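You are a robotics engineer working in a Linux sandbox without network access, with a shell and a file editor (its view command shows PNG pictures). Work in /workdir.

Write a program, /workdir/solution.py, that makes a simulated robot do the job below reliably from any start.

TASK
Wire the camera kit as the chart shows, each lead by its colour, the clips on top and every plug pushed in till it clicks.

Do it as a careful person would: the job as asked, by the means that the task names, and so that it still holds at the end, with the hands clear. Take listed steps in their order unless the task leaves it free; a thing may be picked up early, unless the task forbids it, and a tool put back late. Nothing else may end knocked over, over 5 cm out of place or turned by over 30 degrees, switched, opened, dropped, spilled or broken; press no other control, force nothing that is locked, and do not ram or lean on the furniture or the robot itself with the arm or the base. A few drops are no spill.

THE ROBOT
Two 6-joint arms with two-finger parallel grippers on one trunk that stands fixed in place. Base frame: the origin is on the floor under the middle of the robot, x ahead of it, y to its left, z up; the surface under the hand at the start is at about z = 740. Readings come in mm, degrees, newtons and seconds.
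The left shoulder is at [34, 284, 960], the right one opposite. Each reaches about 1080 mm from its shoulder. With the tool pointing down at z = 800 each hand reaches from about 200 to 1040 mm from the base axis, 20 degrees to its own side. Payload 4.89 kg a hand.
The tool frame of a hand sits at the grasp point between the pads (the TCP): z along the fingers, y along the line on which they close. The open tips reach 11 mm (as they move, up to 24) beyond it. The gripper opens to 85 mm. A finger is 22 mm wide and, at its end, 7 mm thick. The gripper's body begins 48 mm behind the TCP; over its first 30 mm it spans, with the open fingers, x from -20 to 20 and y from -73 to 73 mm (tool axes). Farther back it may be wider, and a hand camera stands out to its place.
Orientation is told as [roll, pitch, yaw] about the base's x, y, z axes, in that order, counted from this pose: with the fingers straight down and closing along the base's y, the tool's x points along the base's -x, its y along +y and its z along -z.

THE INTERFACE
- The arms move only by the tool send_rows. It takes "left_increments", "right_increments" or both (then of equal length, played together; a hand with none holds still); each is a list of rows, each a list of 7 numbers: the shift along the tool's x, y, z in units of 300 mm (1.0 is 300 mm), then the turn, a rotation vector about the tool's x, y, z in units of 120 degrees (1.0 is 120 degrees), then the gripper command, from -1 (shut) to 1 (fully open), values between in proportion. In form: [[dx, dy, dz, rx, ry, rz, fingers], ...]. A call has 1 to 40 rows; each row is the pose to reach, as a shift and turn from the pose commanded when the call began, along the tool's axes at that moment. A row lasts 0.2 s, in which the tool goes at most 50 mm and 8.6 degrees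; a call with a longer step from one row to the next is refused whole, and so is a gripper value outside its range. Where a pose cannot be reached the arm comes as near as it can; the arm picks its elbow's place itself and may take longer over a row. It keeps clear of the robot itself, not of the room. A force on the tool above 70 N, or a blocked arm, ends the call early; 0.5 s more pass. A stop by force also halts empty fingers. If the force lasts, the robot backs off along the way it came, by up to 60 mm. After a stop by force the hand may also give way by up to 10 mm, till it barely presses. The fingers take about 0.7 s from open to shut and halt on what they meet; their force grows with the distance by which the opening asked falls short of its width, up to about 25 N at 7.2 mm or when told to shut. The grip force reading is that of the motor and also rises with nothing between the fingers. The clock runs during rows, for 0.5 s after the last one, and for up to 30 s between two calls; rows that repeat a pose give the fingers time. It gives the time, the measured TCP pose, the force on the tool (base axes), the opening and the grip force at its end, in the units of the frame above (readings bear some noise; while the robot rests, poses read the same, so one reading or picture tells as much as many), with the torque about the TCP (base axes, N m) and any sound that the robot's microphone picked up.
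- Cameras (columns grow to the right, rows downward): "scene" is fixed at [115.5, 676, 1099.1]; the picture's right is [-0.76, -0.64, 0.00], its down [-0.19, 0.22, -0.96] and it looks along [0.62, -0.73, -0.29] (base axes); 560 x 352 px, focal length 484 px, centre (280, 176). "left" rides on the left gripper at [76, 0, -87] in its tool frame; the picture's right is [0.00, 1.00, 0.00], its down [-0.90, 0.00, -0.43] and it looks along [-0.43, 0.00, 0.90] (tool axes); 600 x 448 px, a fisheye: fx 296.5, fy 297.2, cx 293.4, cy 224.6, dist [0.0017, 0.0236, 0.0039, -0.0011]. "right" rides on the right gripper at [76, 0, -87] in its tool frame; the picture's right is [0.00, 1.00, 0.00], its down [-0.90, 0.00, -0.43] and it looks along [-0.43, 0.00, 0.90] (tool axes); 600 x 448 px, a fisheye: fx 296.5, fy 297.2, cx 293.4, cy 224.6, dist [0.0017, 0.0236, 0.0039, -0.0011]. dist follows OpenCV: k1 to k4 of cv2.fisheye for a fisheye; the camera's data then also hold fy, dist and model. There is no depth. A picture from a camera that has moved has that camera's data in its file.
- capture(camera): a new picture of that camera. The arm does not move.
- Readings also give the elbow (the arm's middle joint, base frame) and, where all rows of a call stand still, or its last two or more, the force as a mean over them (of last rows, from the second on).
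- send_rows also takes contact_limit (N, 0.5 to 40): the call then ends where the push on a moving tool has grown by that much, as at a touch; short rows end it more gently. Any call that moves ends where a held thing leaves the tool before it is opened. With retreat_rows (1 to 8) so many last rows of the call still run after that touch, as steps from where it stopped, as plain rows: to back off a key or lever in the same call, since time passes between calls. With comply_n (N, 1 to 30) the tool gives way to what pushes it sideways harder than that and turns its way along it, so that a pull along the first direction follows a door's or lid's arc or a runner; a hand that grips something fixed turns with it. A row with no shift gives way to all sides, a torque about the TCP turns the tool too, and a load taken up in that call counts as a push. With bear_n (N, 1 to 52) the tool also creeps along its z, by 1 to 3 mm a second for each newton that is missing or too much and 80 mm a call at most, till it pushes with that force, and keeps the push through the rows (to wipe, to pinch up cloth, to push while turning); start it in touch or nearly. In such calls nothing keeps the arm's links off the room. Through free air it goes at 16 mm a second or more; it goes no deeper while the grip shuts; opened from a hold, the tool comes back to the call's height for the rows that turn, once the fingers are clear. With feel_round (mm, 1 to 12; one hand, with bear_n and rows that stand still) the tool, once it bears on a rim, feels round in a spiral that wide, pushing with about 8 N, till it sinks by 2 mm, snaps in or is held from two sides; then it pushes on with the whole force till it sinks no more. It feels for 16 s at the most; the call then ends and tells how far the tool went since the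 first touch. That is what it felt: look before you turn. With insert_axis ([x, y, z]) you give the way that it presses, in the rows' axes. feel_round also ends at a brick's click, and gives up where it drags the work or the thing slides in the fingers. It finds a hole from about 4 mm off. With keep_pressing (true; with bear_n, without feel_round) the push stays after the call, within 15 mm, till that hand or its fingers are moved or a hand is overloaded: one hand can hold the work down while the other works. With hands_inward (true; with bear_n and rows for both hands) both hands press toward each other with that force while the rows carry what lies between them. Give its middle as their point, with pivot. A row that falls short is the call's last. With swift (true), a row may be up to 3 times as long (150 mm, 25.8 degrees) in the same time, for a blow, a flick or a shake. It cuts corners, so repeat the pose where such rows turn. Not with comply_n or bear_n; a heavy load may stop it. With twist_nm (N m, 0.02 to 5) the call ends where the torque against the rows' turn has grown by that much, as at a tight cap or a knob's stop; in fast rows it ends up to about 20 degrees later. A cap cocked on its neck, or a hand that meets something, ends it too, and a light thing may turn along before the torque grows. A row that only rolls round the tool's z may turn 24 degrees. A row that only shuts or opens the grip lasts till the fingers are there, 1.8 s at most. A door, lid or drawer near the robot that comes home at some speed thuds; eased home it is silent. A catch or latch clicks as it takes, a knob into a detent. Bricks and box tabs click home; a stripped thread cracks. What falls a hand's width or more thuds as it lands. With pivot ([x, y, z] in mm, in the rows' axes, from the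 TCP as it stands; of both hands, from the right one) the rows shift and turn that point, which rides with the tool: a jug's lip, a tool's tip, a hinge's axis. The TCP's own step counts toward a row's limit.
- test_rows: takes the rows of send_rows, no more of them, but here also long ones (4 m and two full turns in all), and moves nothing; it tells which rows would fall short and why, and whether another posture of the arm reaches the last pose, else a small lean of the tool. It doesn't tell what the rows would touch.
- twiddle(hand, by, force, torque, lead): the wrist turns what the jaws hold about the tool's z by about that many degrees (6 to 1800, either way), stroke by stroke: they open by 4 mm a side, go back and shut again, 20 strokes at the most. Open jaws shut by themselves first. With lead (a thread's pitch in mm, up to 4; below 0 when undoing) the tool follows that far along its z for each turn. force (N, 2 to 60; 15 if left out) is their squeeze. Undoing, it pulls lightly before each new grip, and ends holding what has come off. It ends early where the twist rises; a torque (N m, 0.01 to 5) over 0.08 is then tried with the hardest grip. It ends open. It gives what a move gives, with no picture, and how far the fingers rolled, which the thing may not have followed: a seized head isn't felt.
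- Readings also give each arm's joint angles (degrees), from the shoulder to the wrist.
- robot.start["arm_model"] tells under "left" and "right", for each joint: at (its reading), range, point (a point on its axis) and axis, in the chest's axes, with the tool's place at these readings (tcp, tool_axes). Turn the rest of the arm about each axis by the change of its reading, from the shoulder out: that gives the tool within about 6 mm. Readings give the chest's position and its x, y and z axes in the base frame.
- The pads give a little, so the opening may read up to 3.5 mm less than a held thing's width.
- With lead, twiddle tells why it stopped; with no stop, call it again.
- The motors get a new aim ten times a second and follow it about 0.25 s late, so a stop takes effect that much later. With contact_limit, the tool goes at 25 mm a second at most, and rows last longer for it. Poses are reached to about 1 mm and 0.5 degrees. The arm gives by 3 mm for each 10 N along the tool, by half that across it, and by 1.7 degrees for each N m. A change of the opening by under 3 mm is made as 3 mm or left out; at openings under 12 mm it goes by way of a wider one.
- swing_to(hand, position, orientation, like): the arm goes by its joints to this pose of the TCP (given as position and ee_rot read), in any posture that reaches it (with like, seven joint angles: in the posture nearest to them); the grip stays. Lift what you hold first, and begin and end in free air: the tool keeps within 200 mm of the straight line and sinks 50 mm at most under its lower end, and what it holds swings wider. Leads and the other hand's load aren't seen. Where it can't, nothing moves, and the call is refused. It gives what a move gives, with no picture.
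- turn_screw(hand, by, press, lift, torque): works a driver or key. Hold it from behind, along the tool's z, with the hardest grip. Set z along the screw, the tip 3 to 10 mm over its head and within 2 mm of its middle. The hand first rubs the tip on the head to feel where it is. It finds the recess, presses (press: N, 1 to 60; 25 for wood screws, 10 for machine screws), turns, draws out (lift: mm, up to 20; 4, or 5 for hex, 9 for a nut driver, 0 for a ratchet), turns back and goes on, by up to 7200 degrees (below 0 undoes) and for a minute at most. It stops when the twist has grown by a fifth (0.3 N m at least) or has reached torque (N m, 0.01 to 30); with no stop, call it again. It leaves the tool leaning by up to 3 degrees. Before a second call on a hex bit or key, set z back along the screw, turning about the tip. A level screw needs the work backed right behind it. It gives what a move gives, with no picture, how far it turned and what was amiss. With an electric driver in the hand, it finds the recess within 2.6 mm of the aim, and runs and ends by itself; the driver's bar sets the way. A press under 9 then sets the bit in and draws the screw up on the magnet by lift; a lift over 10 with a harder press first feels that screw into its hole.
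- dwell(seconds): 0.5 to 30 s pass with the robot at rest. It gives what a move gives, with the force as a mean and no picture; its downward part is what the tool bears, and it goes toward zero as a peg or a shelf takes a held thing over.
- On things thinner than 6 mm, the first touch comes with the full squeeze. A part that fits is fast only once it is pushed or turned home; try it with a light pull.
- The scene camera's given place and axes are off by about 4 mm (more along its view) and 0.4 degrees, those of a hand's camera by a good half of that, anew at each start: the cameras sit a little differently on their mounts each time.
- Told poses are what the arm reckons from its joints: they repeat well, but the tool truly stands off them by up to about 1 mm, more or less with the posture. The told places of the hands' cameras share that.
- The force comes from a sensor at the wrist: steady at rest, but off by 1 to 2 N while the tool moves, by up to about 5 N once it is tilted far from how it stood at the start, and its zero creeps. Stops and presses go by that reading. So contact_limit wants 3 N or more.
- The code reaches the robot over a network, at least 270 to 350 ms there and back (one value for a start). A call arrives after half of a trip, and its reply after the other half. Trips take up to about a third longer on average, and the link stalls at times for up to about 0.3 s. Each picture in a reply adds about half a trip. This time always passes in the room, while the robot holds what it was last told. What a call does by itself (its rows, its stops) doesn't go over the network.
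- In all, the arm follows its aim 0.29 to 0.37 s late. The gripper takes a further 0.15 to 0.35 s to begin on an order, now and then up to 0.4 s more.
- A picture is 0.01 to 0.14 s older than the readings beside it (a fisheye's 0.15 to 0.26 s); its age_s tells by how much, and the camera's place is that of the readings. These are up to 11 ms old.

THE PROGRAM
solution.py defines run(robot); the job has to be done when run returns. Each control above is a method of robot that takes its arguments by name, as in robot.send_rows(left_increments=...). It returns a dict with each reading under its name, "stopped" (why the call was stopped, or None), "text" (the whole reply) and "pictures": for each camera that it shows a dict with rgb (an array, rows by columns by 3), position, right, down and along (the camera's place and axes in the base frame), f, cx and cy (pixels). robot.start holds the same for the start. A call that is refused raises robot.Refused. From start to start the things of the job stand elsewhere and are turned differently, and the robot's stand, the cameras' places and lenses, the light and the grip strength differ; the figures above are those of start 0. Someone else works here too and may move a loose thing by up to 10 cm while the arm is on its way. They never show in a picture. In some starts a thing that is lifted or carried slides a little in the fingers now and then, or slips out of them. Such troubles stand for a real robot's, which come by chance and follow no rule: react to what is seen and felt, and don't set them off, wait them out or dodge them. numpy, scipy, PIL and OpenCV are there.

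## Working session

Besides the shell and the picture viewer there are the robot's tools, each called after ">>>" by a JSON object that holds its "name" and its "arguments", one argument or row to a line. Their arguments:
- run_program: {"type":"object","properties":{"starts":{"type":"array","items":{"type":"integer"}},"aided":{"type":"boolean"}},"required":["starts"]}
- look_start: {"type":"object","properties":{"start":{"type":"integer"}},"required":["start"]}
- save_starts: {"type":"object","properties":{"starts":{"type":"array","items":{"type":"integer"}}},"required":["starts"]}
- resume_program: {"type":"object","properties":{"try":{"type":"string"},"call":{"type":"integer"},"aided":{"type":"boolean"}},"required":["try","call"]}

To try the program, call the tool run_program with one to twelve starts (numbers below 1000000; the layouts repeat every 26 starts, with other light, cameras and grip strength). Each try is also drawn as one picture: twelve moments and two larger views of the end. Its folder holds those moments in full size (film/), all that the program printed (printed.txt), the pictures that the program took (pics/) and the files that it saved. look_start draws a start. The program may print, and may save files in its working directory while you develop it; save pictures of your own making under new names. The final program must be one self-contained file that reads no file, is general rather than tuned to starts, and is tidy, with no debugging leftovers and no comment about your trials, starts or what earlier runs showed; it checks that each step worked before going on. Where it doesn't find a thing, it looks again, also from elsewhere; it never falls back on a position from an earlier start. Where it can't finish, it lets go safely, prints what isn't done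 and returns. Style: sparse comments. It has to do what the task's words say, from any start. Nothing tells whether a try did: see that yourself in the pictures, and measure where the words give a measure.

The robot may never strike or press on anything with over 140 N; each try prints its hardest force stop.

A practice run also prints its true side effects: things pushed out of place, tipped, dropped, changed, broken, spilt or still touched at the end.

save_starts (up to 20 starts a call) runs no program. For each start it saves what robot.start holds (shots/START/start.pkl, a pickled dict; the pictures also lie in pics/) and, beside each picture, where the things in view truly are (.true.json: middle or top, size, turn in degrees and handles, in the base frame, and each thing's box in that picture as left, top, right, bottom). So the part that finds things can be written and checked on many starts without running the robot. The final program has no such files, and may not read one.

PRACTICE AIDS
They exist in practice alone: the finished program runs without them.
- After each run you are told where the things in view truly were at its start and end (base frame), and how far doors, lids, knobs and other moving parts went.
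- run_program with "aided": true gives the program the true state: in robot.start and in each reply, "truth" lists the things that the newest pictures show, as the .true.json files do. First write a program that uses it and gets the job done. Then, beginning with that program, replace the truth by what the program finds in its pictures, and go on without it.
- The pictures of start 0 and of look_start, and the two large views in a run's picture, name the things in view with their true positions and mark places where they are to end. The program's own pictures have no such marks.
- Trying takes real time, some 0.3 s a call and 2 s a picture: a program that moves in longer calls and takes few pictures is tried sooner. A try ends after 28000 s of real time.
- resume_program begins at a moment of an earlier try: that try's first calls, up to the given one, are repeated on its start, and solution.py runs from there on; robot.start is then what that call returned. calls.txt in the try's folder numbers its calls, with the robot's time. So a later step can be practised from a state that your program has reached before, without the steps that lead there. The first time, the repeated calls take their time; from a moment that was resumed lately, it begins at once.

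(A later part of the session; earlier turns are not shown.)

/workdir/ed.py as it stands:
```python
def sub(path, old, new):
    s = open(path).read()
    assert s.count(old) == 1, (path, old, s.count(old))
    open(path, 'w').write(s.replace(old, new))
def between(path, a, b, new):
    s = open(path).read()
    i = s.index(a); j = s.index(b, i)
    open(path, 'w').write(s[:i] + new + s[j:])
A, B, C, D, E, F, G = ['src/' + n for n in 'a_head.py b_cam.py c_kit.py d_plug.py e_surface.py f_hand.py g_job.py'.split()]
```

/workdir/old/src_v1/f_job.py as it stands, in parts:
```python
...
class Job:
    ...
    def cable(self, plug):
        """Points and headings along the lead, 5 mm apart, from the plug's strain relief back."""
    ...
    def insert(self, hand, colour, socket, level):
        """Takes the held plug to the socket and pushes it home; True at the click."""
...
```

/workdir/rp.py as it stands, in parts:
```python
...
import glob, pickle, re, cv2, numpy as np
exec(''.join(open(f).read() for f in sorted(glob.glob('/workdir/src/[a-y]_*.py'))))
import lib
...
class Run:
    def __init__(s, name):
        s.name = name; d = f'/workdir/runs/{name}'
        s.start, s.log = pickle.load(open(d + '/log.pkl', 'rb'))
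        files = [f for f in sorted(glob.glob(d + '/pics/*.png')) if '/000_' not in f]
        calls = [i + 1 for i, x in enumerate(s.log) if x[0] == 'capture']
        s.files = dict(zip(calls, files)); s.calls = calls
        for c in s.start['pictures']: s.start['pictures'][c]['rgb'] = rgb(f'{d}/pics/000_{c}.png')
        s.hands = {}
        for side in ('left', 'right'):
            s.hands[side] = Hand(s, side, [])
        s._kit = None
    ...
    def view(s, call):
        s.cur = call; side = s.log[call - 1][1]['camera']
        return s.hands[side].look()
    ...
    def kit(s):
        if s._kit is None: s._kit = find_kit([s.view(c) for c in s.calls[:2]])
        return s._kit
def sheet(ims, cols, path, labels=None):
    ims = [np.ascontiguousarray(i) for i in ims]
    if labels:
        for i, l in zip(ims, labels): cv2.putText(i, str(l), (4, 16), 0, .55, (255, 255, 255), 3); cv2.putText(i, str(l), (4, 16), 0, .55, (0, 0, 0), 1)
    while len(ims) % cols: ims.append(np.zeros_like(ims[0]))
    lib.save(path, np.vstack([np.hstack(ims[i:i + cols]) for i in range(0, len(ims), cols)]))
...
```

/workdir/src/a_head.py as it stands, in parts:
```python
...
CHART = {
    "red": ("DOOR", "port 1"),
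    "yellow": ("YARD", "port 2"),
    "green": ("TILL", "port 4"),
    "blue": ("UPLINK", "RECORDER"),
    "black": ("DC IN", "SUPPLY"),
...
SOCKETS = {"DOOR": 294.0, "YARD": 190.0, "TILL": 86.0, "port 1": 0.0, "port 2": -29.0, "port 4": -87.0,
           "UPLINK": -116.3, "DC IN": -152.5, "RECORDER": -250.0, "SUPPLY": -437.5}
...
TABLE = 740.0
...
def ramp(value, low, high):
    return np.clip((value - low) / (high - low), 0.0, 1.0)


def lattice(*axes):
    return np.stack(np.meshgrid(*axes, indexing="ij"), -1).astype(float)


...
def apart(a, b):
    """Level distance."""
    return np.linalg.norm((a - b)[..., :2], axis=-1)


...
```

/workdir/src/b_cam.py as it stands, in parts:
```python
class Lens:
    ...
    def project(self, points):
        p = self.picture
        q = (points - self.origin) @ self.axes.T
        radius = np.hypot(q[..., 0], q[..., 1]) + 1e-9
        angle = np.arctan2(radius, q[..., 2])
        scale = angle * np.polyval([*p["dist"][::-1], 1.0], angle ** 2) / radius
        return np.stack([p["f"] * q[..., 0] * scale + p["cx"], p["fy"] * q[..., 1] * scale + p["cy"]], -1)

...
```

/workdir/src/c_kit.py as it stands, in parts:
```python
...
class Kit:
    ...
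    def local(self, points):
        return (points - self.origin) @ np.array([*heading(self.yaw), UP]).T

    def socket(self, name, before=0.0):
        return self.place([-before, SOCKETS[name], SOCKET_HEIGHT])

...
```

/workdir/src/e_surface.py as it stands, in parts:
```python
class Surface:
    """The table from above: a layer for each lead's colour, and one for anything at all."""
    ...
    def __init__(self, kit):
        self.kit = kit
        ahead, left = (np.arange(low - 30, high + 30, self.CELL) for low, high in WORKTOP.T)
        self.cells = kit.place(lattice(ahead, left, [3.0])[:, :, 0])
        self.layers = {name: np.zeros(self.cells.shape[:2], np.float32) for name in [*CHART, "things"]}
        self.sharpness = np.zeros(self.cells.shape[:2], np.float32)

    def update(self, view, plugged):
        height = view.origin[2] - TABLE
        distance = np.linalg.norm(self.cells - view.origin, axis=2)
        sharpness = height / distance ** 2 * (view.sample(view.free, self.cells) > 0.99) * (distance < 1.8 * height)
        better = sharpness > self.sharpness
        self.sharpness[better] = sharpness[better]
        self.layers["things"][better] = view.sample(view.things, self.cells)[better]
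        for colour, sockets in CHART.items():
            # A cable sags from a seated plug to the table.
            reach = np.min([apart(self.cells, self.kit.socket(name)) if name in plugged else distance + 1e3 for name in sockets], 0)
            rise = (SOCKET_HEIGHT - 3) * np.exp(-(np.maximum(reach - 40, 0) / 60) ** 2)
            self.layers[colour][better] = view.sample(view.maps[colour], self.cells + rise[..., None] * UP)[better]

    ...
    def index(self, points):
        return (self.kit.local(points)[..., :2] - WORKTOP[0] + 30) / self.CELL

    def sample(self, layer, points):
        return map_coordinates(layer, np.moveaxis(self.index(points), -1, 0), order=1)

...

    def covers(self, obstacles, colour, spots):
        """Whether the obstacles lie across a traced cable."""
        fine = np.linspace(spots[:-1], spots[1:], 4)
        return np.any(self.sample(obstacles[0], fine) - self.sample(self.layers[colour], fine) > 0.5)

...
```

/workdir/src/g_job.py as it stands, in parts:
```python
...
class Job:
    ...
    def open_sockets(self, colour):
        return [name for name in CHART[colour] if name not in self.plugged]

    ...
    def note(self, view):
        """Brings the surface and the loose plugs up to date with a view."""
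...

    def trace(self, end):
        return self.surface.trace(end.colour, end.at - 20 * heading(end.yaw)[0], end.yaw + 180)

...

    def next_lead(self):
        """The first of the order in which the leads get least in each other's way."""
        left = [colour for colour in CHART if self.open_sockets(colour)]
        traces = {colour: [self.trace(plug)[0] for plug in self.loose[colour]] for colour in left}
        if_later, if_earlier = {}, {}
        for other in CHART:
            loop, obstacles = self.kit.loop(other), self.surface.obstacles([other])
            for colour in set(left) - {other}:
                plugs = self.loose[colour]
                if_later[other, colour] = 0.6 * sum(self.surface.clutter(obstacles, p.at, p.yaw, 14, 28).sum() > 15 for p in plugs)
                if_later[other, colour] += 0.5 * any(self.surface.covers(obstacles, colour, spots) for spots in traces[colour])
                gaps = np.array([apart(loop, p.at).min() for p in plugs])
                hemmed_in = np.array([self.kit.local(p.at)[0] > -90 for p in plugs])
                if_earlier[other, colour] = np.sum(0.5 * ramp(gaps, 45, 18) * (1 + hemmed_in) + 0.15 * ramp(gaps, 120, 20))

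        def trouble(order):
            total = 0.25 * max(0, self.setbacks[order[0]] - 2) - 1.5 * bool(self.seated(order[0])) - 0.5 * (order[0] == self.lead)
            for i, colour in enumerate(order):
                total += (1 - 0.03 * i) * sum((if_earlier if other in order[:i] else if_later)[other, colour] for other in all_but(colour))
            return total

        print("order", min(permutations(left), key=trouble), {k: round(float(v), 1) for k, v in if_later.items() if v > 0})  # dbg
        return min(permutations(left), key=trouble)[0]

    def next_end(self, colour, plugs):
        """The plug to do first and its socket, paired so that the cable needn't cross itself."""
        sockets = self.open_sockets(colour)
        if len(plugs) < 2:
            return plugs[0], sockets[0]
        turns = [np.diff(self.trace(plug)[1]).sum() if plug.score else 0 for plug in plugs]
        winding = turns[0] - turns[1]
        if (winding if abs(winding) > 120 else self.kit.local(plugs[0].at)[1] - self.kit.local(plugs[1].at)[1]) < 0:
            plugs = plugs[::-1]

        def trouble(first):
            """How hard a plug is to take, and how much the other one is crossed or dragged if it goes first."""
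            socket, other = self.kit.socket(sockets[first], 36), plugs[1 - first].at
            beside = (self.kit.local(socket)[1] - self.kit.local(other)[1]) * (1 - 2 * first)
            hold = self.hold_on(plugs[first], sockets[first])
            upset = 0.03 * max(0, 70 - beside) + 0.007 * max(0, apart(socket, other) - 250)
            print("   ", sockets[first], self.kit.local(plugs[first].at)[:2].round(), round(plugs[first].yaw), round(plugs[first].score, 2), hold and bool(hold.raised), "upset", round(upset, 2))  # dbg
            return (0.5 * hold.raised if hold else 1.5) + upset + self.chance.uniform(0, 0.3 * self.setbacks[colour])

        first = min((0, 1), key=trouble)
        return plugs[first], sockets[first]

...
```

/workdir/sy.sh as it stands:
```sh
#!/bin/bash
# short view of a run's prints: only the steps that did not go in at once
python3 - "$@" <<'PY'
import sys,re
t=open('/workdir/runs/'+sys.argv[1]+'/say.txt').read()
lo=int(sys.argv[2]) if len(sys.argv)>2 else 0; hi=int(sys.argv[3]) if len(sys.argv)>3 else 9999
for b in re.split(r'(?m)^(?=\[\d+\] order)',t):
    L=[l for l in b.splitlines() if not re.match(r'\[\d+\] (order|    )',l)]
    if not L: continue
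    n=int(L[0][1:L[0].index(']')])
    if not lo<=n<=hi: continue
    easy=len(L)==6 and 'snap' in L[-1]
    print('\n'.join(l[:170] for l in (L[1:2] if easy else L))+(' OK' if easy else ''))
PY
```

```bash
cd /workdir && cat > /tmp/e2.py <<'EOF'
import sys; sys.path.insert(0,'/workdir')
from ed import *
between(G, '    def next_lead(self):', '        def trouble(order):', '''    def paired(self, plugs):
        """A lead's loose plugs in the order of its sockets, so that the cable needn't cross itself."""
        if len(plugs) < 2:
            return plugs
        turns = [np.diff(self.trace(plug)[1]).sum() if plug.score else 0 for plug in plugs]
        winding = turns[0] - turns[1]
        leftward = winding if abs(winding) > 120 else self.kit.local(plugs[0].at)[1] - self.kit.local(plugs[1].at)[1]
        return plugs if leftward >= 0 else plugs[::-1]

    def hook(self, colour, plugs, other):
        """How badly a lead will be hooked through another one's loop, if that is laid over it first."""
        loop = self.kit.loop(other)
        outline = np.vstack([loop, *(self.kit.socket(name) for name in CHART[other][::-1])])[:, :2].astype(np.float32)
        left, right = (SOCKETS[name] for name in CHART[other])
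        in_the_end = {name: float(right < SOCKETS[name] < left) for name in CHART[colour]}
        inside = in_the_end | {name: ramp(cv2.pointPolygonTest(outline, plug.at[:2].tolist(), True), -20, 20)
                               for name, plug in zip(self.open_sockets(colour), plugs)}
        under, needed = (np.diff(list(ends.values()))[0] for ends in (inside, in_the_end))
        gap = apart(loop, self.kit.loop(colour)[:, None]).min()
        return abs(under - np.clip(under, min(0, needed), max(0, needed))) * (1.2 + gap / 70)

    def next_lead(self):
        """The first of the order in which the leads get least in each other's way."""
        left = [colour for colour in CHART if self.open_sockets(colour)]
        loose = {colour: self.paired(self.loose[colour]) for colour in left}
        traces = {colour: [self.trace(plug)[0] for plug in loose[colour]] for colour in left}
        if_later, if_earlier = {}, {}
        for other in CHART:
            loop, obstacles = self.kit.loop(other), self.surface.obstacles([other])
            for colour in set(left) - {other}:
                plugs = loose[colour]
                clutter = [self.surface.clutter(obstacles, p.at, p.yaw, 14, 28) for p in plugs]
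                if_later[other, colour] = sum(0.6 if barred > 12 else 0.25 * (cables > 15) for barred, cables in clutter)
                if_later[other, colour] += 1.5 * any(self.surface.covers(obstacles, colour, spots) for spots in traces[colour])
                gaps = np.array([apart(loop, p.at).min() for p in plugs])
                hemmed_in = np.array([self.kit.local(p.at)[0] > -90 for p in plugs])
                if_earlier[other, colour] = np.sum(0.5 * ramp(gaps, 45, 18) * (1 + hemmed_in) + 0.15 * ramp(gaps, 120, 20))
                if_earlier[other, colour] += self.hook(colour, plugs, other)

''')
between(G, '    def next_end(self, colour, plugs):', '        def trouble(first):', '''    def next_end(self, colour, plugs):
        """The plug to do first, and its socket."""
        plugs, sockets = self.paired(plugs), self.open_sockets(colour)
        if len(plugs) < 2:
            return plugs[0], sockets[0]

''')
sub(G, '''{k: round(float(v), 1) for k, v in if_later.items() if v > 0})  # dbg''', '''{k[0][:3] + ">" + k[1][:3]: round(float(v), 1) for k, v in if_later.items() if v > 0}, "E", {k[0][:3] + ">" + k[1][:3]: round(float(v), 1) for k, v in if_earlier.items() if v > 0.7})  # dbg''')
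EOF
python3 /tmp/e2.py; cat > t21.py <<'EOF'
"""Offline: the order from the survey views, per layout, with a top view."""
from rp import *
import sys, glob, time
by={}
for d in sorted(glob.glob('runs/0[12]*')):
    n=int(d.split('start')[1])
    if glob.glob(d+'/log.pkl') and d[5:8] in ('012','013','014','015','016','017','020','021'): by[n%26]=d[5:]
ims=[];lab=[]
want=[int(a) for a in sys.argv[1:]] or sorted(by)
for k in want:
    r=Run(by[k]); r.Refused=Exception; job=Job(r); job.kit=r.kit; job.surface=Surface(job.kit); job.hand=job.hands[0]
    vs=[r.view(c) for c in r.calls[:4]]
    for v in vs: job.note(v)
    print(k, by[k], end=' '); t=time.time(); job.next_lead()
    s=job.surface
    im=np.zeros((*s.sharpness.shape,3),np.uint8); best=np.zeros(s.sharpness.shape)
    for v in vs:
        d=np.linalg.norm(s.cells-v.origin,axis=2); sh=(v.origin[2]-TABLE)/d**2*(v.sample(v.free,s.cells)>.99)
        m=sh>best; best[m]=sh[m]; im[m]=v.sample(v.picture['rgb'],s.cells)[m]
    for c,col in dict(red=(255,0,0),yellow=(200,200,0),green=(0,160,0),blue=(0,0,255),black=(0,0,0)).items():
        for p in s.index(job.kit.loop(c))[::3]: cv2.circle(im,(int(p[1]),int(p[0])),1,col,-1)
    ims.append(im[::-1,::-1][40:360,30:760]); lab.append(k)
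for i in range(0,len(ims),8): sheet(ims[i:i+8],2,f'v/o{i//8}.png',lab[i:i+8])
EOF
python3 t21.py
```

```text
0 021_start52 order ('blue', 'green', 'black', 'yellow', 'red') {'red>yel': 1.5, 'yel>red': 1.5, 'gre>red': 0.2, 'blu>gre': 1.5} E {'red>yel': 1.9, 'red>gre': 1.0, 'yel>red': 1.3, 'blu>gre': 1.1}
1 020_start53 order ('green', 'red', 'blue', 'black', 'yellow') {'red>gre': 1.5, 'gre>red': 1.5, 'blu>bla': 1.5} E {'red>yel': 1.5, 'red>gre': 1.1, 'yel>red': 2.0, 'yel>gre': 1.2, 'gre>red': 1.0, 'blu>gre': 1.5, 'bla>blu': 2.0}
2 020_start54 order ('red', 'blue', 'black', 'green', 'yellow') {'red>gre': 1.5, 'blu>bla': 1.5} E {'red>yel': 1.7, 'yel>red': 2.0, 'yel>gre': 1.2, 'gre>red': 0.7}
3 021_start55 order ('red', 'green', 'blue', 'yellow', 'black') {'red>gre': 1.5, 'gre>blu': 1.8, 'blu>bla': 1.5, 'blu>gre': 1.5} E {'yel>red': 1.6, 'gre>red': 2.2, 'blu>gre': 2.4, 'bla>blu': 0.7, 'bla>gre': 1.5}
4 020_start56 order ('red', 'green', 'blue', 'black', 'yellow') {'red>yel': 0.2, 'red>gre': 1.5, 'blu>bla': 1.5} E {'red>yel': 1.8, 'yel>red': 2.2, 'gre>red': 1.3, 'blu>gre': 1.9}
5 021_start57 order ('red', 'green', 'blue', 'black', 'yellow') {'red>gre': 1.5, 'gre>red': 0.2} E {'red>yel': 1.9, 'yel>red': 1.7, 'gre>red': 1.2, 'bla>blu': 0.8}
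6 021_start58 order ('red', 'green', 'blue', 'black', 'yellow') {'red>gre': 1.5, 'gre>red': 1.5, 'blu>gre': 1.5} E {'red>yel': 1.4, 'yel>red': 1.4, 'gre>red': 1.8, 'blu>gre': 2.1, 'bla>gre': 3.4}
7 021_start59 order ('green', 'red', 'blue', 'black', 'yellow') {'gre>red': 1.5, 'blu>bla': 1.5} E {'red>yel': 1.1, 'red>gre': 1.1, 'yel>red': 1.4, 'yel>gre': 1.0, 'gre>red': 1.9, 'blu>gre': 2.7, 'bla>blu': 0.8, 'bla>gre': 1.3}
8 020_start60 order ('red', 'green', 'blue', 'black', 'yellow') {'red>yel': 0.6, 'red>gre': 1.5, 'yel>red': 1.5, 'yel>gre': 1.5, 'gre>yel': 1.5, 'blu>bla': 1.5} E {'yel>red': 1.9, 'gre>red': 1.7, 'blu>gre': 1.0, 'bla>blu': 1.2}
9 017_start35 order ('yellow', 'red', 'green', 'blue', 'black') {'yel>red': 2.1, 'gre>bla': 1.5, 'blu>gre': 1.5} E {'yel>red': 0.7, 'gre>yel': 1.1, 'blu>gre': 2.6, 'bla>gre': 2.5}
10 017_start36 order ('red', 'blue', 'green', 'black', 'yellow') {'red>gre': 1.5} E {'red>yel': 1.0, 'yel>red': 1.5, 'gre>red': 1.3}
11 017_start37 order ('red', 'yellow', 'green', 'blue', 'black') {'red>yel': 1.5, 'gre>blu': 1.5} E {'yel>red': 2.2, 'gre>red': 1.1, 'blu>gre': 3.0, 'bla>gre': 2.3}
12 017_start38 order ('red', 'green', 'blue', 'black', 'yellow') {'red>yel': 1.5, 'red>gre': 1.8} E {'red>yel': 1.2, 'blu>gre': 1.8, 'bla>blu': 1.2}
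13 020_start39 order ('red', 'green', 'blue', 'black', 'yellow') {'red>gre': 1.5} E {'red>yel': 0.9, 'red>gre': 1.1, 'yel>red': 2.2, 'yel>gre': 1.0, 'blu>gre': 2.0, 'bla>blu': 0.9}
14 020_start40 order ('red', 'green', 'blue', 'black', 'yellow') {'gre>blu': 1.5, 'blu>gre': 1.5} E {'red>yel': 1.6, 'yel>red': 1.8, 'gre>red': 2.1, 'blu>gre': 2.9, 'bla>gre': 2.5}
15 020_start41 order ('green', 'yellow', 'red', 'blue', 'black') {'red>blu': 1.5, 'red>yel': 1.5, 'yel>red': 0.2, 'gre>blu': 1.5, 'gre>red': 1.5} E {'red>yel': 1.8, 'gre>blu': 2.2, 'gre>red': 0.8, 'blu>gre': 1.4, 'bla>blu': 0.7}
16 020_start42 order ('green', 'blue', 'black', 'red', 'yellow') {'gre>red': 1.8} E {'red>yel': 1.5, 'yel>red': 1.8, 'gre>red': 1.6}
17 020_start43 order ('green', 'yellow', 'blue', 'black', 'red') {'gre>red': 2.0, 'blu>bla': 1.5} E {'red>yel': 1.5, 'yel>red': 1.4, 'gre>red': 1.3, 'bla>blu': 1.1}
18 020_start44 order ('yellow', 'red', 'green', 'blue', 'black') {'yel>red': 1.5, 'gre>blu': 1.5, 'blu>bla': 0.2} E {'red>yel': 1.3, 'yel>red': 0.8, 'blu>gre': 1.8}
19 021_start45 order ('blue', 'green', 'yellow', 'black', 'red') {'blu>gre': 1.5} E {'red>yel': 1.4, 'yel>red': 0.7, 'blu>gre': 2.1, 'bla>blu': 0.8, 'bla>gre': 1.7}
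20 021_start46 order ('green', 'blue', 'black', 'red', 'yellow') {'gre>red': 1.5} E {'red>yel': 1.2, 'yel>red': 1.4, 'gre>red': 1.3, 'blu>gre': 1.5}
21 021_start47 order ('blue', 'black', 'yellow', 'red', 'green') {'red>yel': 0.2, 'red>gre': 1.5, 'yel>red': 1.5, 'yel>gre': 1.5, 'gre>red': 1.5} E {'gre>red': 0.8, 'bla>blu': 0.8}
22 021_start48 order ('yellow', 'red', 'green', 'black', 'blue') {'yel>red': 1.5, 'gre>red': 0.2, 'blu>gre': 1.5, 'bla>blu': 1.5} E {'yel>red': 1.8, 'gre>yel': 1.1, 'gre>red': 1.1, 'blu>gre': 2.8, 'bla>gre': 1.8}
23 021_start49 order ('blue', 'red', 'green', 'black', 'yellow') {'red>blu': 0.2, 'red>gre': 1.5, 'blu>red': 1.5, 'blu>gre': 1.5} E {'red>yel': 2.1, 'red>gre': 1.0, 'yel>red': 1.5, 'yel>gre': 1.1, 'gre>red': 1.6, 'blu>gre': 2.2}
24 021_start50 order ('red', 'yellow', 'green', 'blue', 'black') {'gre>red': 1.5, 'blu>gre': 1.5} E {'yel>red': 1.4, 'gre>red': 1.9, 'blu>gre': 2.7, 'bla>blu': 1.6, 'bla>gre': 1.2}
25 021_start51 order ('green', 'blue', 'black', 'yellow', 'red') {'yel>red': 1.5, 'gre>blu': 0.2} E {'blu>gre': 1.3, 'bla>gre': 1.7}
```

View /workdir/v/o0.png

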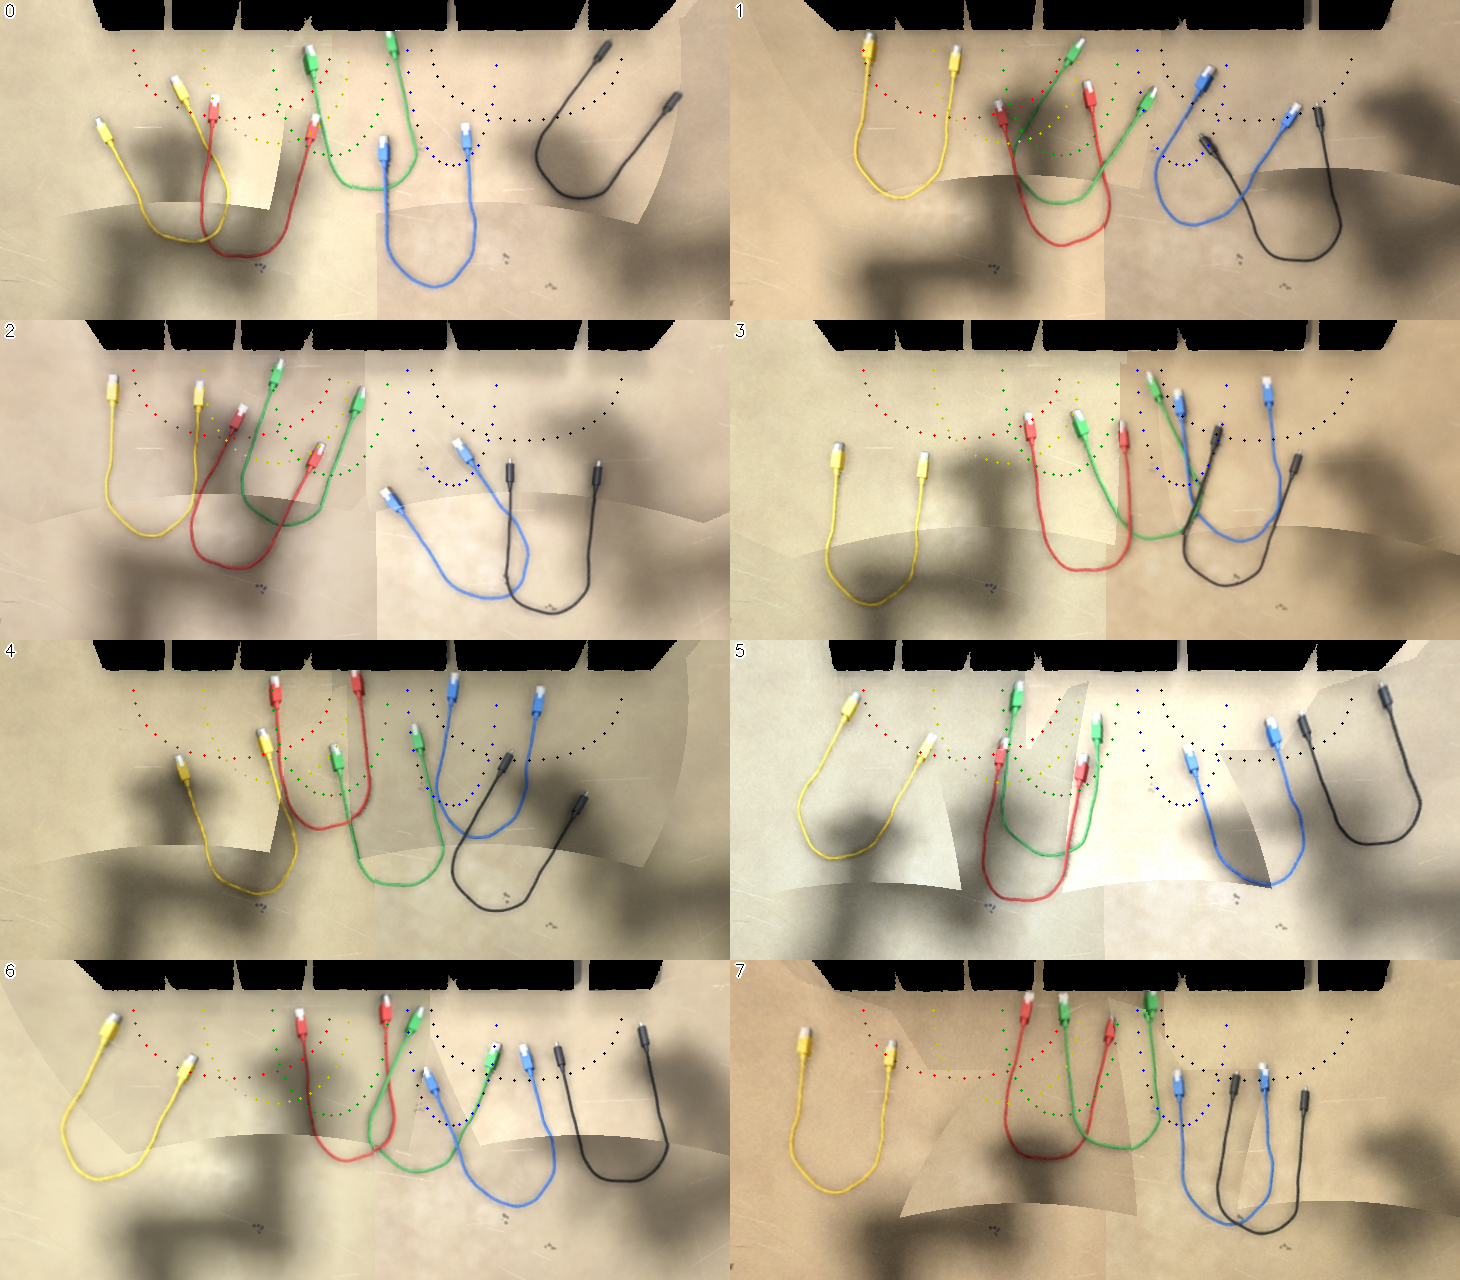

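```bash
cd /workdir && cat > /tmp/e3.py <<'EOF'
import sys; sys.path.insert(0,'/workdir')
from ed import *
sub(E, '''        self.sharpness = np.zeros(self.cells.shape[:2], np.float32)
''', '''        self.sharpness = np.zeros(self.cells.shape[:2], np.float32)
        self.photo = np.zeros(self.cells.shape, np.float32)
''')
sub(E, '''        self.layers["things"][better] =''', '''        self.photo[better] = np.log(view.sample(view.picture["rgb"], self.cells)[better] + 20.0)
        self.layers["things"][better] =''')
between(E, '    def covers(self', '    def trace(self', '''    def covers(self, upper, lower):
        """How surely (0 to 1) one traced cable lies across another, by the colour where they meet."""
        cables = [np.linspace(spots[:-1], spots[1:], 5, endpoint=False, axis=1).reshape(-1, 3) for spots in (upper, lower)]
        gaps = apart(cables[0][:, None], cables[1])
        if not gaps.size or gaps.min() > 2:
            return 0.0
        crossing = cables[0][gaps.min(1) < gaps.min() + 0.7]
        clear = [cable[gap > 5] for cable, gap in zip(cables, (gaps.min(1), gaps.min(0)))]
        if min(map(len, clear)) < 16:
            return 0.5
        nearby = [spots[np.argsort(apart(spots, crossing[0]))[:16]] for spots in clear]
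        seen, over, under = (np.median([self.sample(self.photo[..., i], spots) for i in range(3)], 1) for spots in [crossing, *nearby])
        self.last = crossing.mean(0), (seen - under) @ (over - under) / np.sum((over - under) ** 2)  # dbg
        return ramp((seen - under) @ (over - under) / np.sum((over - under) ** 2), 0.35, 0.65)

''')
sub(G, '''1.5 * any(self.surface.covers(obstacles, colour, spots) for spots in traces[colour])''',
 '''1.5 * max([0] + [self.surface.covers(*pair) for pair in product(traces[other], traces[colour])])''')
sub(G, '''        traces = {colour: [self.trace(plug)[0] for plug in loose[colour]] for colour in left}''', '''        traces = {colour: [self.trace(plug)[0] for plug in self.loose[colour]] for colour in CHART}''')
EOF
python3 /tmp/e3.py; cat > t22.py <<'EOF'
"""Offline: over/under at crossings."""
from rp import *
import sys, glob, time
from itertools import combinations
by={}
for d in sorted(glob.glob('runs/0[12]*')):
    n=int(d.split('start')[1])
    if glob.glob(d+'/log.pkl') and d[5:8] in ('012','013','014','015','016','017','020','021'): by[n%26]=d[5:]
ims=[];lab=[]
for k in sorted(by):
    r=Run(by[k]); r.Refused=Exception; job=Job(r); job.kit=r.kit; job.surface=s=Surface(job.kit); job.hand=job.hands[0]
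    vs=[r.view(c) for c in r.calls[:4]]
    for v in vs: job.note(v)
    tr={c:[job.trace(p)[0] for p in job.loose[c]] for c in CHART}
    for a,b in combinations(CHART,2):
        out=[]
        for ta,tb in product(tr[a],tr[b]):
            s.last=None; s.covers(ta,tb); x=s.last; s.last=None; s.covers(tb,ta); y=s.last
            if x and y: out.append((x[0],round(float(x[1]),2),round(1-float(y[1]),2)))
        if out:
            print(k,a,b,[(o[1],o[2]) for o in out])
            p=out[0][0]; g=p+lattice(np.arange(-24,24,.3),np.arange(-24,24,.3),[0])[:,:,0]
            v=max(vs,key=lambda v:(v.origin[2]-TABLE)/np.linalg.norm(p-v.origin)**2*(v.sample(v.free,p[None,None])[0,0]>.99))
            uv=v.project(g).astype(np.float32)
            ims.append(cv2.remap(v.picture['rgb'],uv,None,cv2.INTER_CUBIC)[::-1,::-1]); lab.append(f'{k} {a[:3]} {out[0][1]}')
sheet(ims,9,'v/x.png',lab)
EOF
python3 t22.py
```

```text
0 red yellow [(0.63, 0.56), (0.62, 0.5), (0.15, 0.13), (0.14, 0.09)]
0 green blue [(-0.04, -0.04), (-0.04, -0.04)]
1 red green [(0.95, 0.95), (0.96, 1.13), (1.15, 0.95), (1.15, 1.14)]
1 blue black [(0.98, 0.97), (0.99, 0.97)]
2 red green [(1.0, 1.0), (1.0, 0.98), (1.0, 1.0), (1.0, 0.98)]
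2 blue black [(0.14, 0.11), (0.22, 0.22), (0.14, 0.11), (0.22, 0.22)]
3 red green [(1.07, 1.08), (1.07, 1.02), (1.04, 1.04), (1.04, 1.01)]
3 green blue [(0.15, 0.06), (0.13, -0.08), (-0.06, 0.02), (0.0, -0.11)]
3 blue black [(0.98, 0.98), (1.06, 0.93)]
4 red green [(0.9, 0.88), (0.9, 0.87), (0.85, 0.88), (0.84, 0.87)]
4 blue black [(0.1, 0.1), (0.09, 0.09), (0.13, 0.09), (0.11, 0.09)]
5 red green [(0.95, 0.96), (0.95, 0.96), (0.95, 0.94), (0.95, 0.96)]
6 red green [(0.51, 0.44), (0.06, 0.52), (0.11, -0.05), (0.1, 0.04)]
6 green blue [(0.07, 0.05), (0.05, 0.04), (0.05, 0.05), (0.05, 0.03)]
7 red green [(0.13, 0.11), (0.12, 0.11), (0.14, 0.11), (0.14, 0.11)]
7 blue black [(0.11, 0.11), (0.35, 0.36), (0.11, 0.09), (0.34, 0.36)]
8 red green [(0.93, 0.93), (0.94, 0.93), (0.94, 0.93), (0.93, 0.92)]
8 yellow green [(0.12, 0.05), (0.06, -0.04), (0.52, 0.49), (0.01, 0.38)]
8 blue black [(0.93, 0.92), (0.93, 0.94), (0.96, 0.9), (0.96, 0.93)]
9 red yellow [(0.02, 0.01), (0.39, 0.4), (0.06, 0.01), (-0.28, 0.72)]
9 green blue [(-0.0, -0.01), (0.0, -0.01), (-0.01, -0.03), (-0.0, -0.02)]
9 green black [(0.93, 0.77), (0.93, 0.8), (0.81, 0.77), (0.8, 0.81)]
10 red green [(0.92, 0.9), (0.93, 0.92), (0.93, 0.93), (0.93, 0.91)]
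11 red yellow [(1.2, 1.18), (1.22, 1.2)]
11 green blue [(0.75, 0.73), (0.75, 0.74), (0.74, 0.73), (0.74, 0.72)]
12 red yellow [(0.92, 0.87), (0.92, 0.87)]
12 red green [(1.0, 0.99), (0.98, 0.98), (1.0, 0.96), (1.01, 0.97)]
13 red green [(0.97, 0.95), (0.97, 0.96), (0.97, 0.95), (0.97, 0.96)]
14 green blue [(0.72, 0.33), (0.89, 0.89), (0.56, 0.56), (0.5, 0.9)]
15 red yellow [(1.11, 1.1), (0.99, 1.08)]
15 red green [(0.07, -0.01), (0.06, -0.04), (0.14, -0.0), (0.07, -0.07)]
15 red blue [(0.75, 0.85), (0.75, 0.72), (0.86, 0.86), (0.82, 0.74)]
15 green blue [(0.88, 0.88), (0.86, 0.84), (0.89, 0.88), (0.88, 0.83)]
16 red green [(0.27, 0.26), (0.24, 0.19), (0.24, 0.26), (0.24, 0.24)]
17 red green [(0.08, 0.05), (0.06, 0.03), (0.02, 0.03), (0.04, 0.01)]
17 blue black [(0.34, 0.26), (0.34, 0.31), (0.3, 0.27), (0.42, 0.31)]
18 red yellow [(0.12, 0.08), (0.09, 0.09), (0.1, 0.08), (0.11, 0.08)]
18 green blue [(0.74, 0.73), (0.74, 0.74), (0.74, 0.72), (0.74, 0.73)]
19 green blue [(0.03, 0.01), (-0.02, -0.02), (-0.04, -0.08), (-0.07, -0.08)]
20 red green [(0.15, 0.15), (0.15, 0.15), (0.17, 0.15), (0.16, 0.13)]
21 red yellow [(0.01, 0.12), (0.04, 0.02)]
21 red green [(1.08, 1.06), (1.07, 0.94), (0.95, 1.16), (0.95, 0.48)]
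22 red yellow [(0.31, 0.24), (0.31, 0.26), (0.26, 0.24), (0.26, 0.26)]
22 green blue [(-0.02, -0.04), (-0.02, -0.04), (-0.02, -0.04), (-0.02, -0.03)]
23 red green [(1.07, 1.0), (1.09, 1.06), (0.99, 0.98), (1.02, 1.06)]
23 red blue [(0.06, 0.06), (0.06, 0.06), (0.07, 0.07), (0.07, 0.06)]
23 green blue [(-0.03, -0.02), (-0.04, -0.04), (-0.03, -0.03), (-0.04, -0.04)]
24 red green [(0.06, 0.05), (0.06, 0.05), (0.04, 0.05), (0.07, 0.05)]
24 green blue [(0.04, 0.01), (-0.05, -0.06), (-0.06, 0.0), (-0.05, -0.07)]
25 red yellow [(-0.06, -0.08), (-0.07, -0.09)]
```

View /workdir/v/x.png

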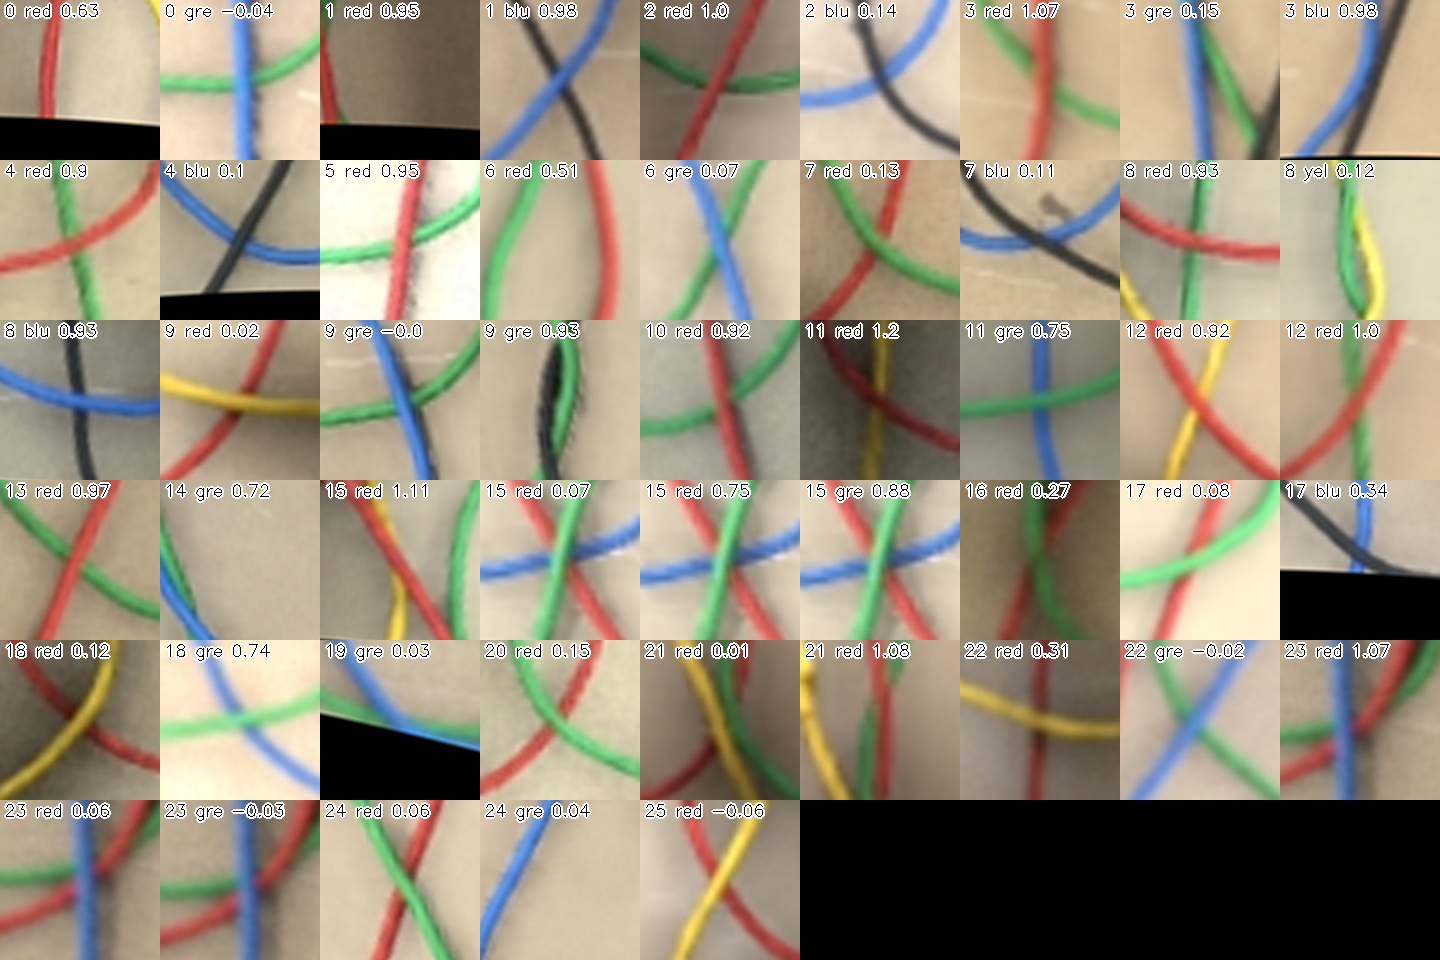

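```bash
cd /workdir && cat > /tmp/e4.py <<'EOF'
import sys; sys.path.insert(0,'/workdir')
from ed import *
between(E, '    def covers(self', '    def trace(self', '''    def covers(self, upper, lower):
        """How surely (0 to 1) one lead lies across another, by the colour where their traces meet."""
        if not (upper and lower):
            return 0.0
        cables = [np.vstack([np.linspace(spots[:-1], spots[1:], 6).reshape(-1, 3) for spots in traces]) for traces in (upper, lower)]
        gaps = apart(cables[0][:, None], cables[1])
        crossing = cables[0][gaps.min(1, initial=9) < 1]
        clear = [cable[gaps.min(axis, initial=9) > 5] for cable, axis in zip(cables, (1, 0))]
        if not all(map(len, [crossing, *clear])):
            return 0.0
        nearby = [spots[np.argsort(apart(spots[:, None], crossing).min(1))[:40]] for spots in clear]
        seen, over, under = (np.median([self.sample(self.photo[..., i], spots) for i in range(3)], 1) for spots in [crossing, *nearby])
        return ramp((seen - under) @ (over - under) / (np.sum((over - under) ** 2) + 1e-6), 0.35, 0.65)

''')
sub(G, '''1.5 * max([0] + [self.surface.covers(*pair) for pair in product(traces[other], traces[colour])])''', '''1.5 * self.surface.covers(traces[other], traces[colour])''')
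EOF
python3 /tmp/e4.py; python3 t21.py | sed 's/ E .*//'; ./sy.sh 021_start55 | sed -n 1,80p
```

```text
0 021_start52 order ('blue', 'green', 'yellow', 'black', 'red') {'yel>red': 0.3, 'gre>red': 0.2, 'blu>gre': 1.5}
1 020_start53 order ('red', 'green', 'blue', 'black', 'yellow') {'red>gre': 1.5, 'blu>bla': 1.5}
2 020_start54 order ('red', 'black', 'green', 'blue', 'yellow') {'red>gre': 1.5, 'bla>blu': 1.5}
3 021_start55 order ('red', 'green', 'blue', 'yellow', 'black') {'red>gre': 1.5, 'gre>blu': 0.2, 'blu>gre': 1.5, 'blu>bla': 1.5}
4 020_start56 order ('red', 'green', 'black', 'blue', 'yellow') {'red>yel': 0.2, 'red>gre': 1.5, 'bla>blu': 1.5}
5 021_start57 order ('red', 'green', 'blue', 'black', 'yellow') {'red>gre': 1.5, 'gre>red': 0.2}
6 021_start58 order ('red', 'green', 'blue', 'black', 'yellow') {'red>gre': 1.5, 'gre>red': 1.5, 'blu>gre': 1.5}
7 021_start59 order ('green', 'black', 'red', 'blue', 'yellow') {'gre>red': 1.5, 'bla>blu': 1.5}
8 020_start60 order ('red', 'green', 'blue', 'black', 'yellow') {'red>yel': 0.6, 'red>gre': 1.5, 'gre>yel': 1.5, 'blu>bla': 1.5}
9 017_start35 order ('yellow', 'red', 'green', 'blue', 'black') {'yel>red': 2.1, 'gre>bla': 1.5, 'blu>gre': 1.5}
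10 017_start36 order ('red', 'blue', 'green', 'black', 'yellow') {'red>gre': 1.5}
11 017_start37 order ('red', 'yellow', 'green', 'blue', 'black') {'red>yel': 1.5, 'gre>blu': 1.5}
12 017_start38 order ('red', 'green', 'blue', 'black', 'yellow') {'red>yel': 1.5, 'red>gre': 1.8}
13 020_start39 order ('red', 'green', 'blue', 'black', 'yellow') {'red>gre': 1.5}
14 020_start40 order ('red', 'green', 'blue', 'black', 'yellow') {'gre>blu': 1.5}
15 020_start41 order ('green', 'yellow', 'red', 'blue', 'black') {'red>blu': 1.5, 'red>yel': 1.5, 'yel>red': 0.2, 'gre>blu': 1.5, 'gre>red': 1.5}
16 020_start42 order ('green', 'blue', 'black', 'red', 'yellow') {'gre>red': 1.8}
17 020_start43 order ('green', 'yellow', 'black', 'blue', 'red') {'gre>red': 2.0, 'blu>bla': 0.1, 'bla>blu': 1.5}
18 020_start44 order ('yellow', 'red', 'green', 'blue', 'black') {'yel>red': 1.5, 'gre>blu': 1.5, 'blu>bla': 0.2}
19 021_start45 order ('blue', 'green', 'yellow', 'black', 'red') {'blu>gre': 1.5}
20 021_start46 order ('green', 'blue', 'black', 'red', 'yellow') {'gre>red': 1.5}
21 021_start47 order ('blue', 'black', 'yellow', 'red', 'green') {'red>yel': 0.2, 'red>gre': 1.5, 'yel>red': 1.5, 'gre>red': 1.5}
22 021_start48 order ('yellow', 'red', 'green', 'black', 'blue') {'yel>red': 1.5, 'gre>red': 0.2, 'blu>gre': 1.5}
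23 021_start49 order ('blue', 'red', 'green', 'black', 'yellow') {'red>blu': 0.2, 'red>gre': 1.5, 'blu>red': 1.5, 'blu>gre': 1.5}
24 021_start50 order ('red', 'yellow', 'green', 'blue', 'black') {'gre>red': 1.5, 'blu>gre': 1.5}
25 021_start51 order ('green', 'blue', 'black', 'yellow', 'red') {'yel>red': 1.5, 'gre>blu': 0.2}
[11]   close port 1 [-141.7  -96. ] 6 0.9 [0. 0.] ('left', 0, False, -5.0) OK
[28]   close DOOR [-130.6   50. ] -8 0.9 [0. 0.] ('left', 0, False, -5.0) OK
[45]   close TILL [-125.4  -29.6] 20 0.9 [0. 0.] ('left', 0, False, -5.0) OK
[60] green 0 [([-67.0, -149.0], 18, 0.89)]
[62]   close port 4 [ -66.6 -147.5] 19 0.89 [0. 0.] ('left', 0, False, -5.0)
[66]   take 0.1 14.0
[67]   carry failed [-0.2 -0.6 -0.6] 0.0 stopped in row 5 (left hand): the held thing left the tool; the commanded pose is now the measured one
[74]   close port 4 [ -61.4 -144.7] 14 0.89 [0. 0.] ('left', 0, False, -5.0) OK
[91]   close RECORDER [ -76.4 -310.1] -15 0.88 [0. 0.] ('left', 0, False, -5.0) OK
[106] blue 0 [([-133.0, -239.0], 169, 0.71)]
[109]   gone
[111] blue 1 [([-55.0, -86.0], -21, 0.86)]
[113]   close UPLINK [ -52.  -101.6] -20 0.85 [  0. 152.] None
[113]   pull plan blue [-95. -88.] -13 [ -8. -45.] back 45 turn 20 raised False clutter 44 cost 3.27 122
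[115]   cable [-95. -88.] -13 1.0 44
[119]   take -0.2 3.1
[120]   pull stopped [ 3.2  0.6 -0.3]
[127] blue 2 [([-132.0, -240.0], 170, 0.73)]
[129]   gone
[131] blue 3 [([-55.0, -90.0], -22, 0.87)]
[133]   close UPLINK [ -52.  -102.8] -17 0.86 [  0. 146.] None
[133]   pull plan blue [-95. -90.] -13 [ -8. -43.] back 45 turn 17 raised False clutter 16 cost 1.49 137
[135]   cable [-95. -90.] -13 1.0 16
[139]   take -0.1 3.1
[140]   pull stopped [3.9 0.7 0.6]
[149] blue 4 [([-50.0, -102.0], -17, 0.86)]
[151]   close UPLINK [ -50.5 -102.1] -17 0.86 [  0. 151.] None
[151]   pull plan blue [-94. -90.] -14 [-14. -43.] back 45 turn 17 raised False clutter 26 cost 2.24 139
[153]   cable [-94. -90.] -14 1.0 26
[157]   take -0.3 3.1
[158]   pull stopped [3.9 0.2 0.1]
[167] blue 5 [([-50.0, -104.0], -19, 0.85)]
[169]   close UPLINK [ -53.  -104.2] -18 0.85 [  0. 140.] None
[169]   pull plan blue [-86. -93.] -18 [ -7. -35.] back 35 turn 9 raised False clutter 40 cost 3.15 139
[171]   cable [-86. -93.] -18 1.0 40
[175]   take -0.3 3.6
[176]   pull stopped [ 3.8  0.7 -0.4]
[185] blue 6 [([-50.0, -105.0], -20, 0.85)]
[187]   close UPLINK [ -51.8 -105.5] -17 0.85 [  0. 140.] None
[187]   pull plan blue [-85. -94.] -18 [-12. -30.] back 35 turn 0 raised False clutter 28 cost 2.8 139
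[189]   cable [-85. -94.] -18 1.0 28
[193]   take -0.1 3.1
[194]   pull stopped [ 3.3  1.7 -0.5]
[203] blue 7 [([-51.0, -107.0], -22, 0.85)]
[205]   close UPLINK [ -51.2 -107.2] -22 0.85 [  0. 130.] None
[205]   pull plan blue [-84. -96.] -18 [-12. -30.] back 35 turn 0 raised False clutter 26 cost 2.88 144
[207]   cable [-84. -96.] -18 1.0 26
[211]   take -0.2 3.1
[212]   pull stopped [3.3 1.  0. ]
[219] black 0 [([-182.0, -355.0], -19, 0.76), ([-134.0, -234.0], -28, 0.7)]
[221]   close SUPPLY [-180.8 -352.1] -19 0.87 [0. 0.] ('right', 0, False, -5.0)
[225]   take -0.3 12.7
[227]   nose moved [ 0.9 -0.  -0.2] dip -0.4 match 0.66 socket [-2.4  3.5  0. ] 1.0 black False 12.7
[229]   nose moved [ 0.9 -0.1 -0.2] dip -0.2 match 0.68 socket [-1.8  3.2  0. ] 1.0 black False 12.7
[231]   in 0 1.1 3.9 [ 1.3  2.6 -0.5] []
[232]   home 0 [10.   0.5 -0.1] [-1.7  3.3 -0.3] ['snap']
[239]   close DC IN [-129.5 -207.4] 32 0.84 [0. 0.] ('right', 0, False, -5.0) OK
[253] blue 8 [([-61.0, -103.0], -20, 0.68)]
[255]   close UPLINK [ -49.7 -110.8] -20 0.81 [  0. 112.] None
[255]   pull plan blue [-92. -95.] -20 [-14.  53.] back 45 turn 10 raised False clutter 6 cost 2.03 152
[257]   cable [-92. -95.] -20 0.99 6
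[261]   take -0.2 3.1
[262]   pull stopped [ 4.4  0.3 -0.2]
[269] blue 9 [([-61.0, -103.0], -20, 0.72)]
[271]   close UPLINK [ -50.9 -111.7] -22 0.81 [ 0. 96.] None
[271]   pull plan blue [-92. -94.] -22 [-15.  52.] back 45 turn 11 raised False clutter 2 cost 2.27 165
[273]   cable [-92. -94.] -22 1.0 2
[277]   take -0.3 3.1
[278]   pull stopped [-0.7 -0.8 -0.3]
[294] press DOOR 14.0 [-25.5 296.3  25.6] True []
[302] press TILL 14.0 [-24.9  86.2  26.6] True []
[310] press port 1 14.0 [-25.1   1.3  26.3] True []
[317] press port 4 0.0 [-25.2 -87.4  26.3] False []
[324]   close port 4 [-27.5 -69.4] 35 0.9 [0. 1.] ('left', 6, False, -14.0) OK
[341]   close port 2 [-189.1  205. ] -7 0.86 [4. 0.] ('left', 0, False, -5.0) OK
[358]   close YARD [-163.8  299.4] 70 0.84 [0. 0.] ('left', 0, False, -5.0) OK
[375] blue 10 [([-44.0, -104.0], -27, 0.85)]
[377]   close UPLINK [ -44.2 -103.8] -27 0.85 [ 0. 68.] None
[377]   pull plan blue [-189.  -90.] 36 [-42. -24.] back 110.0 turn 0 raised False clutter 0 cost 5.1 165
[379]   cable [-189.  -90.] 36 0.99 0
```

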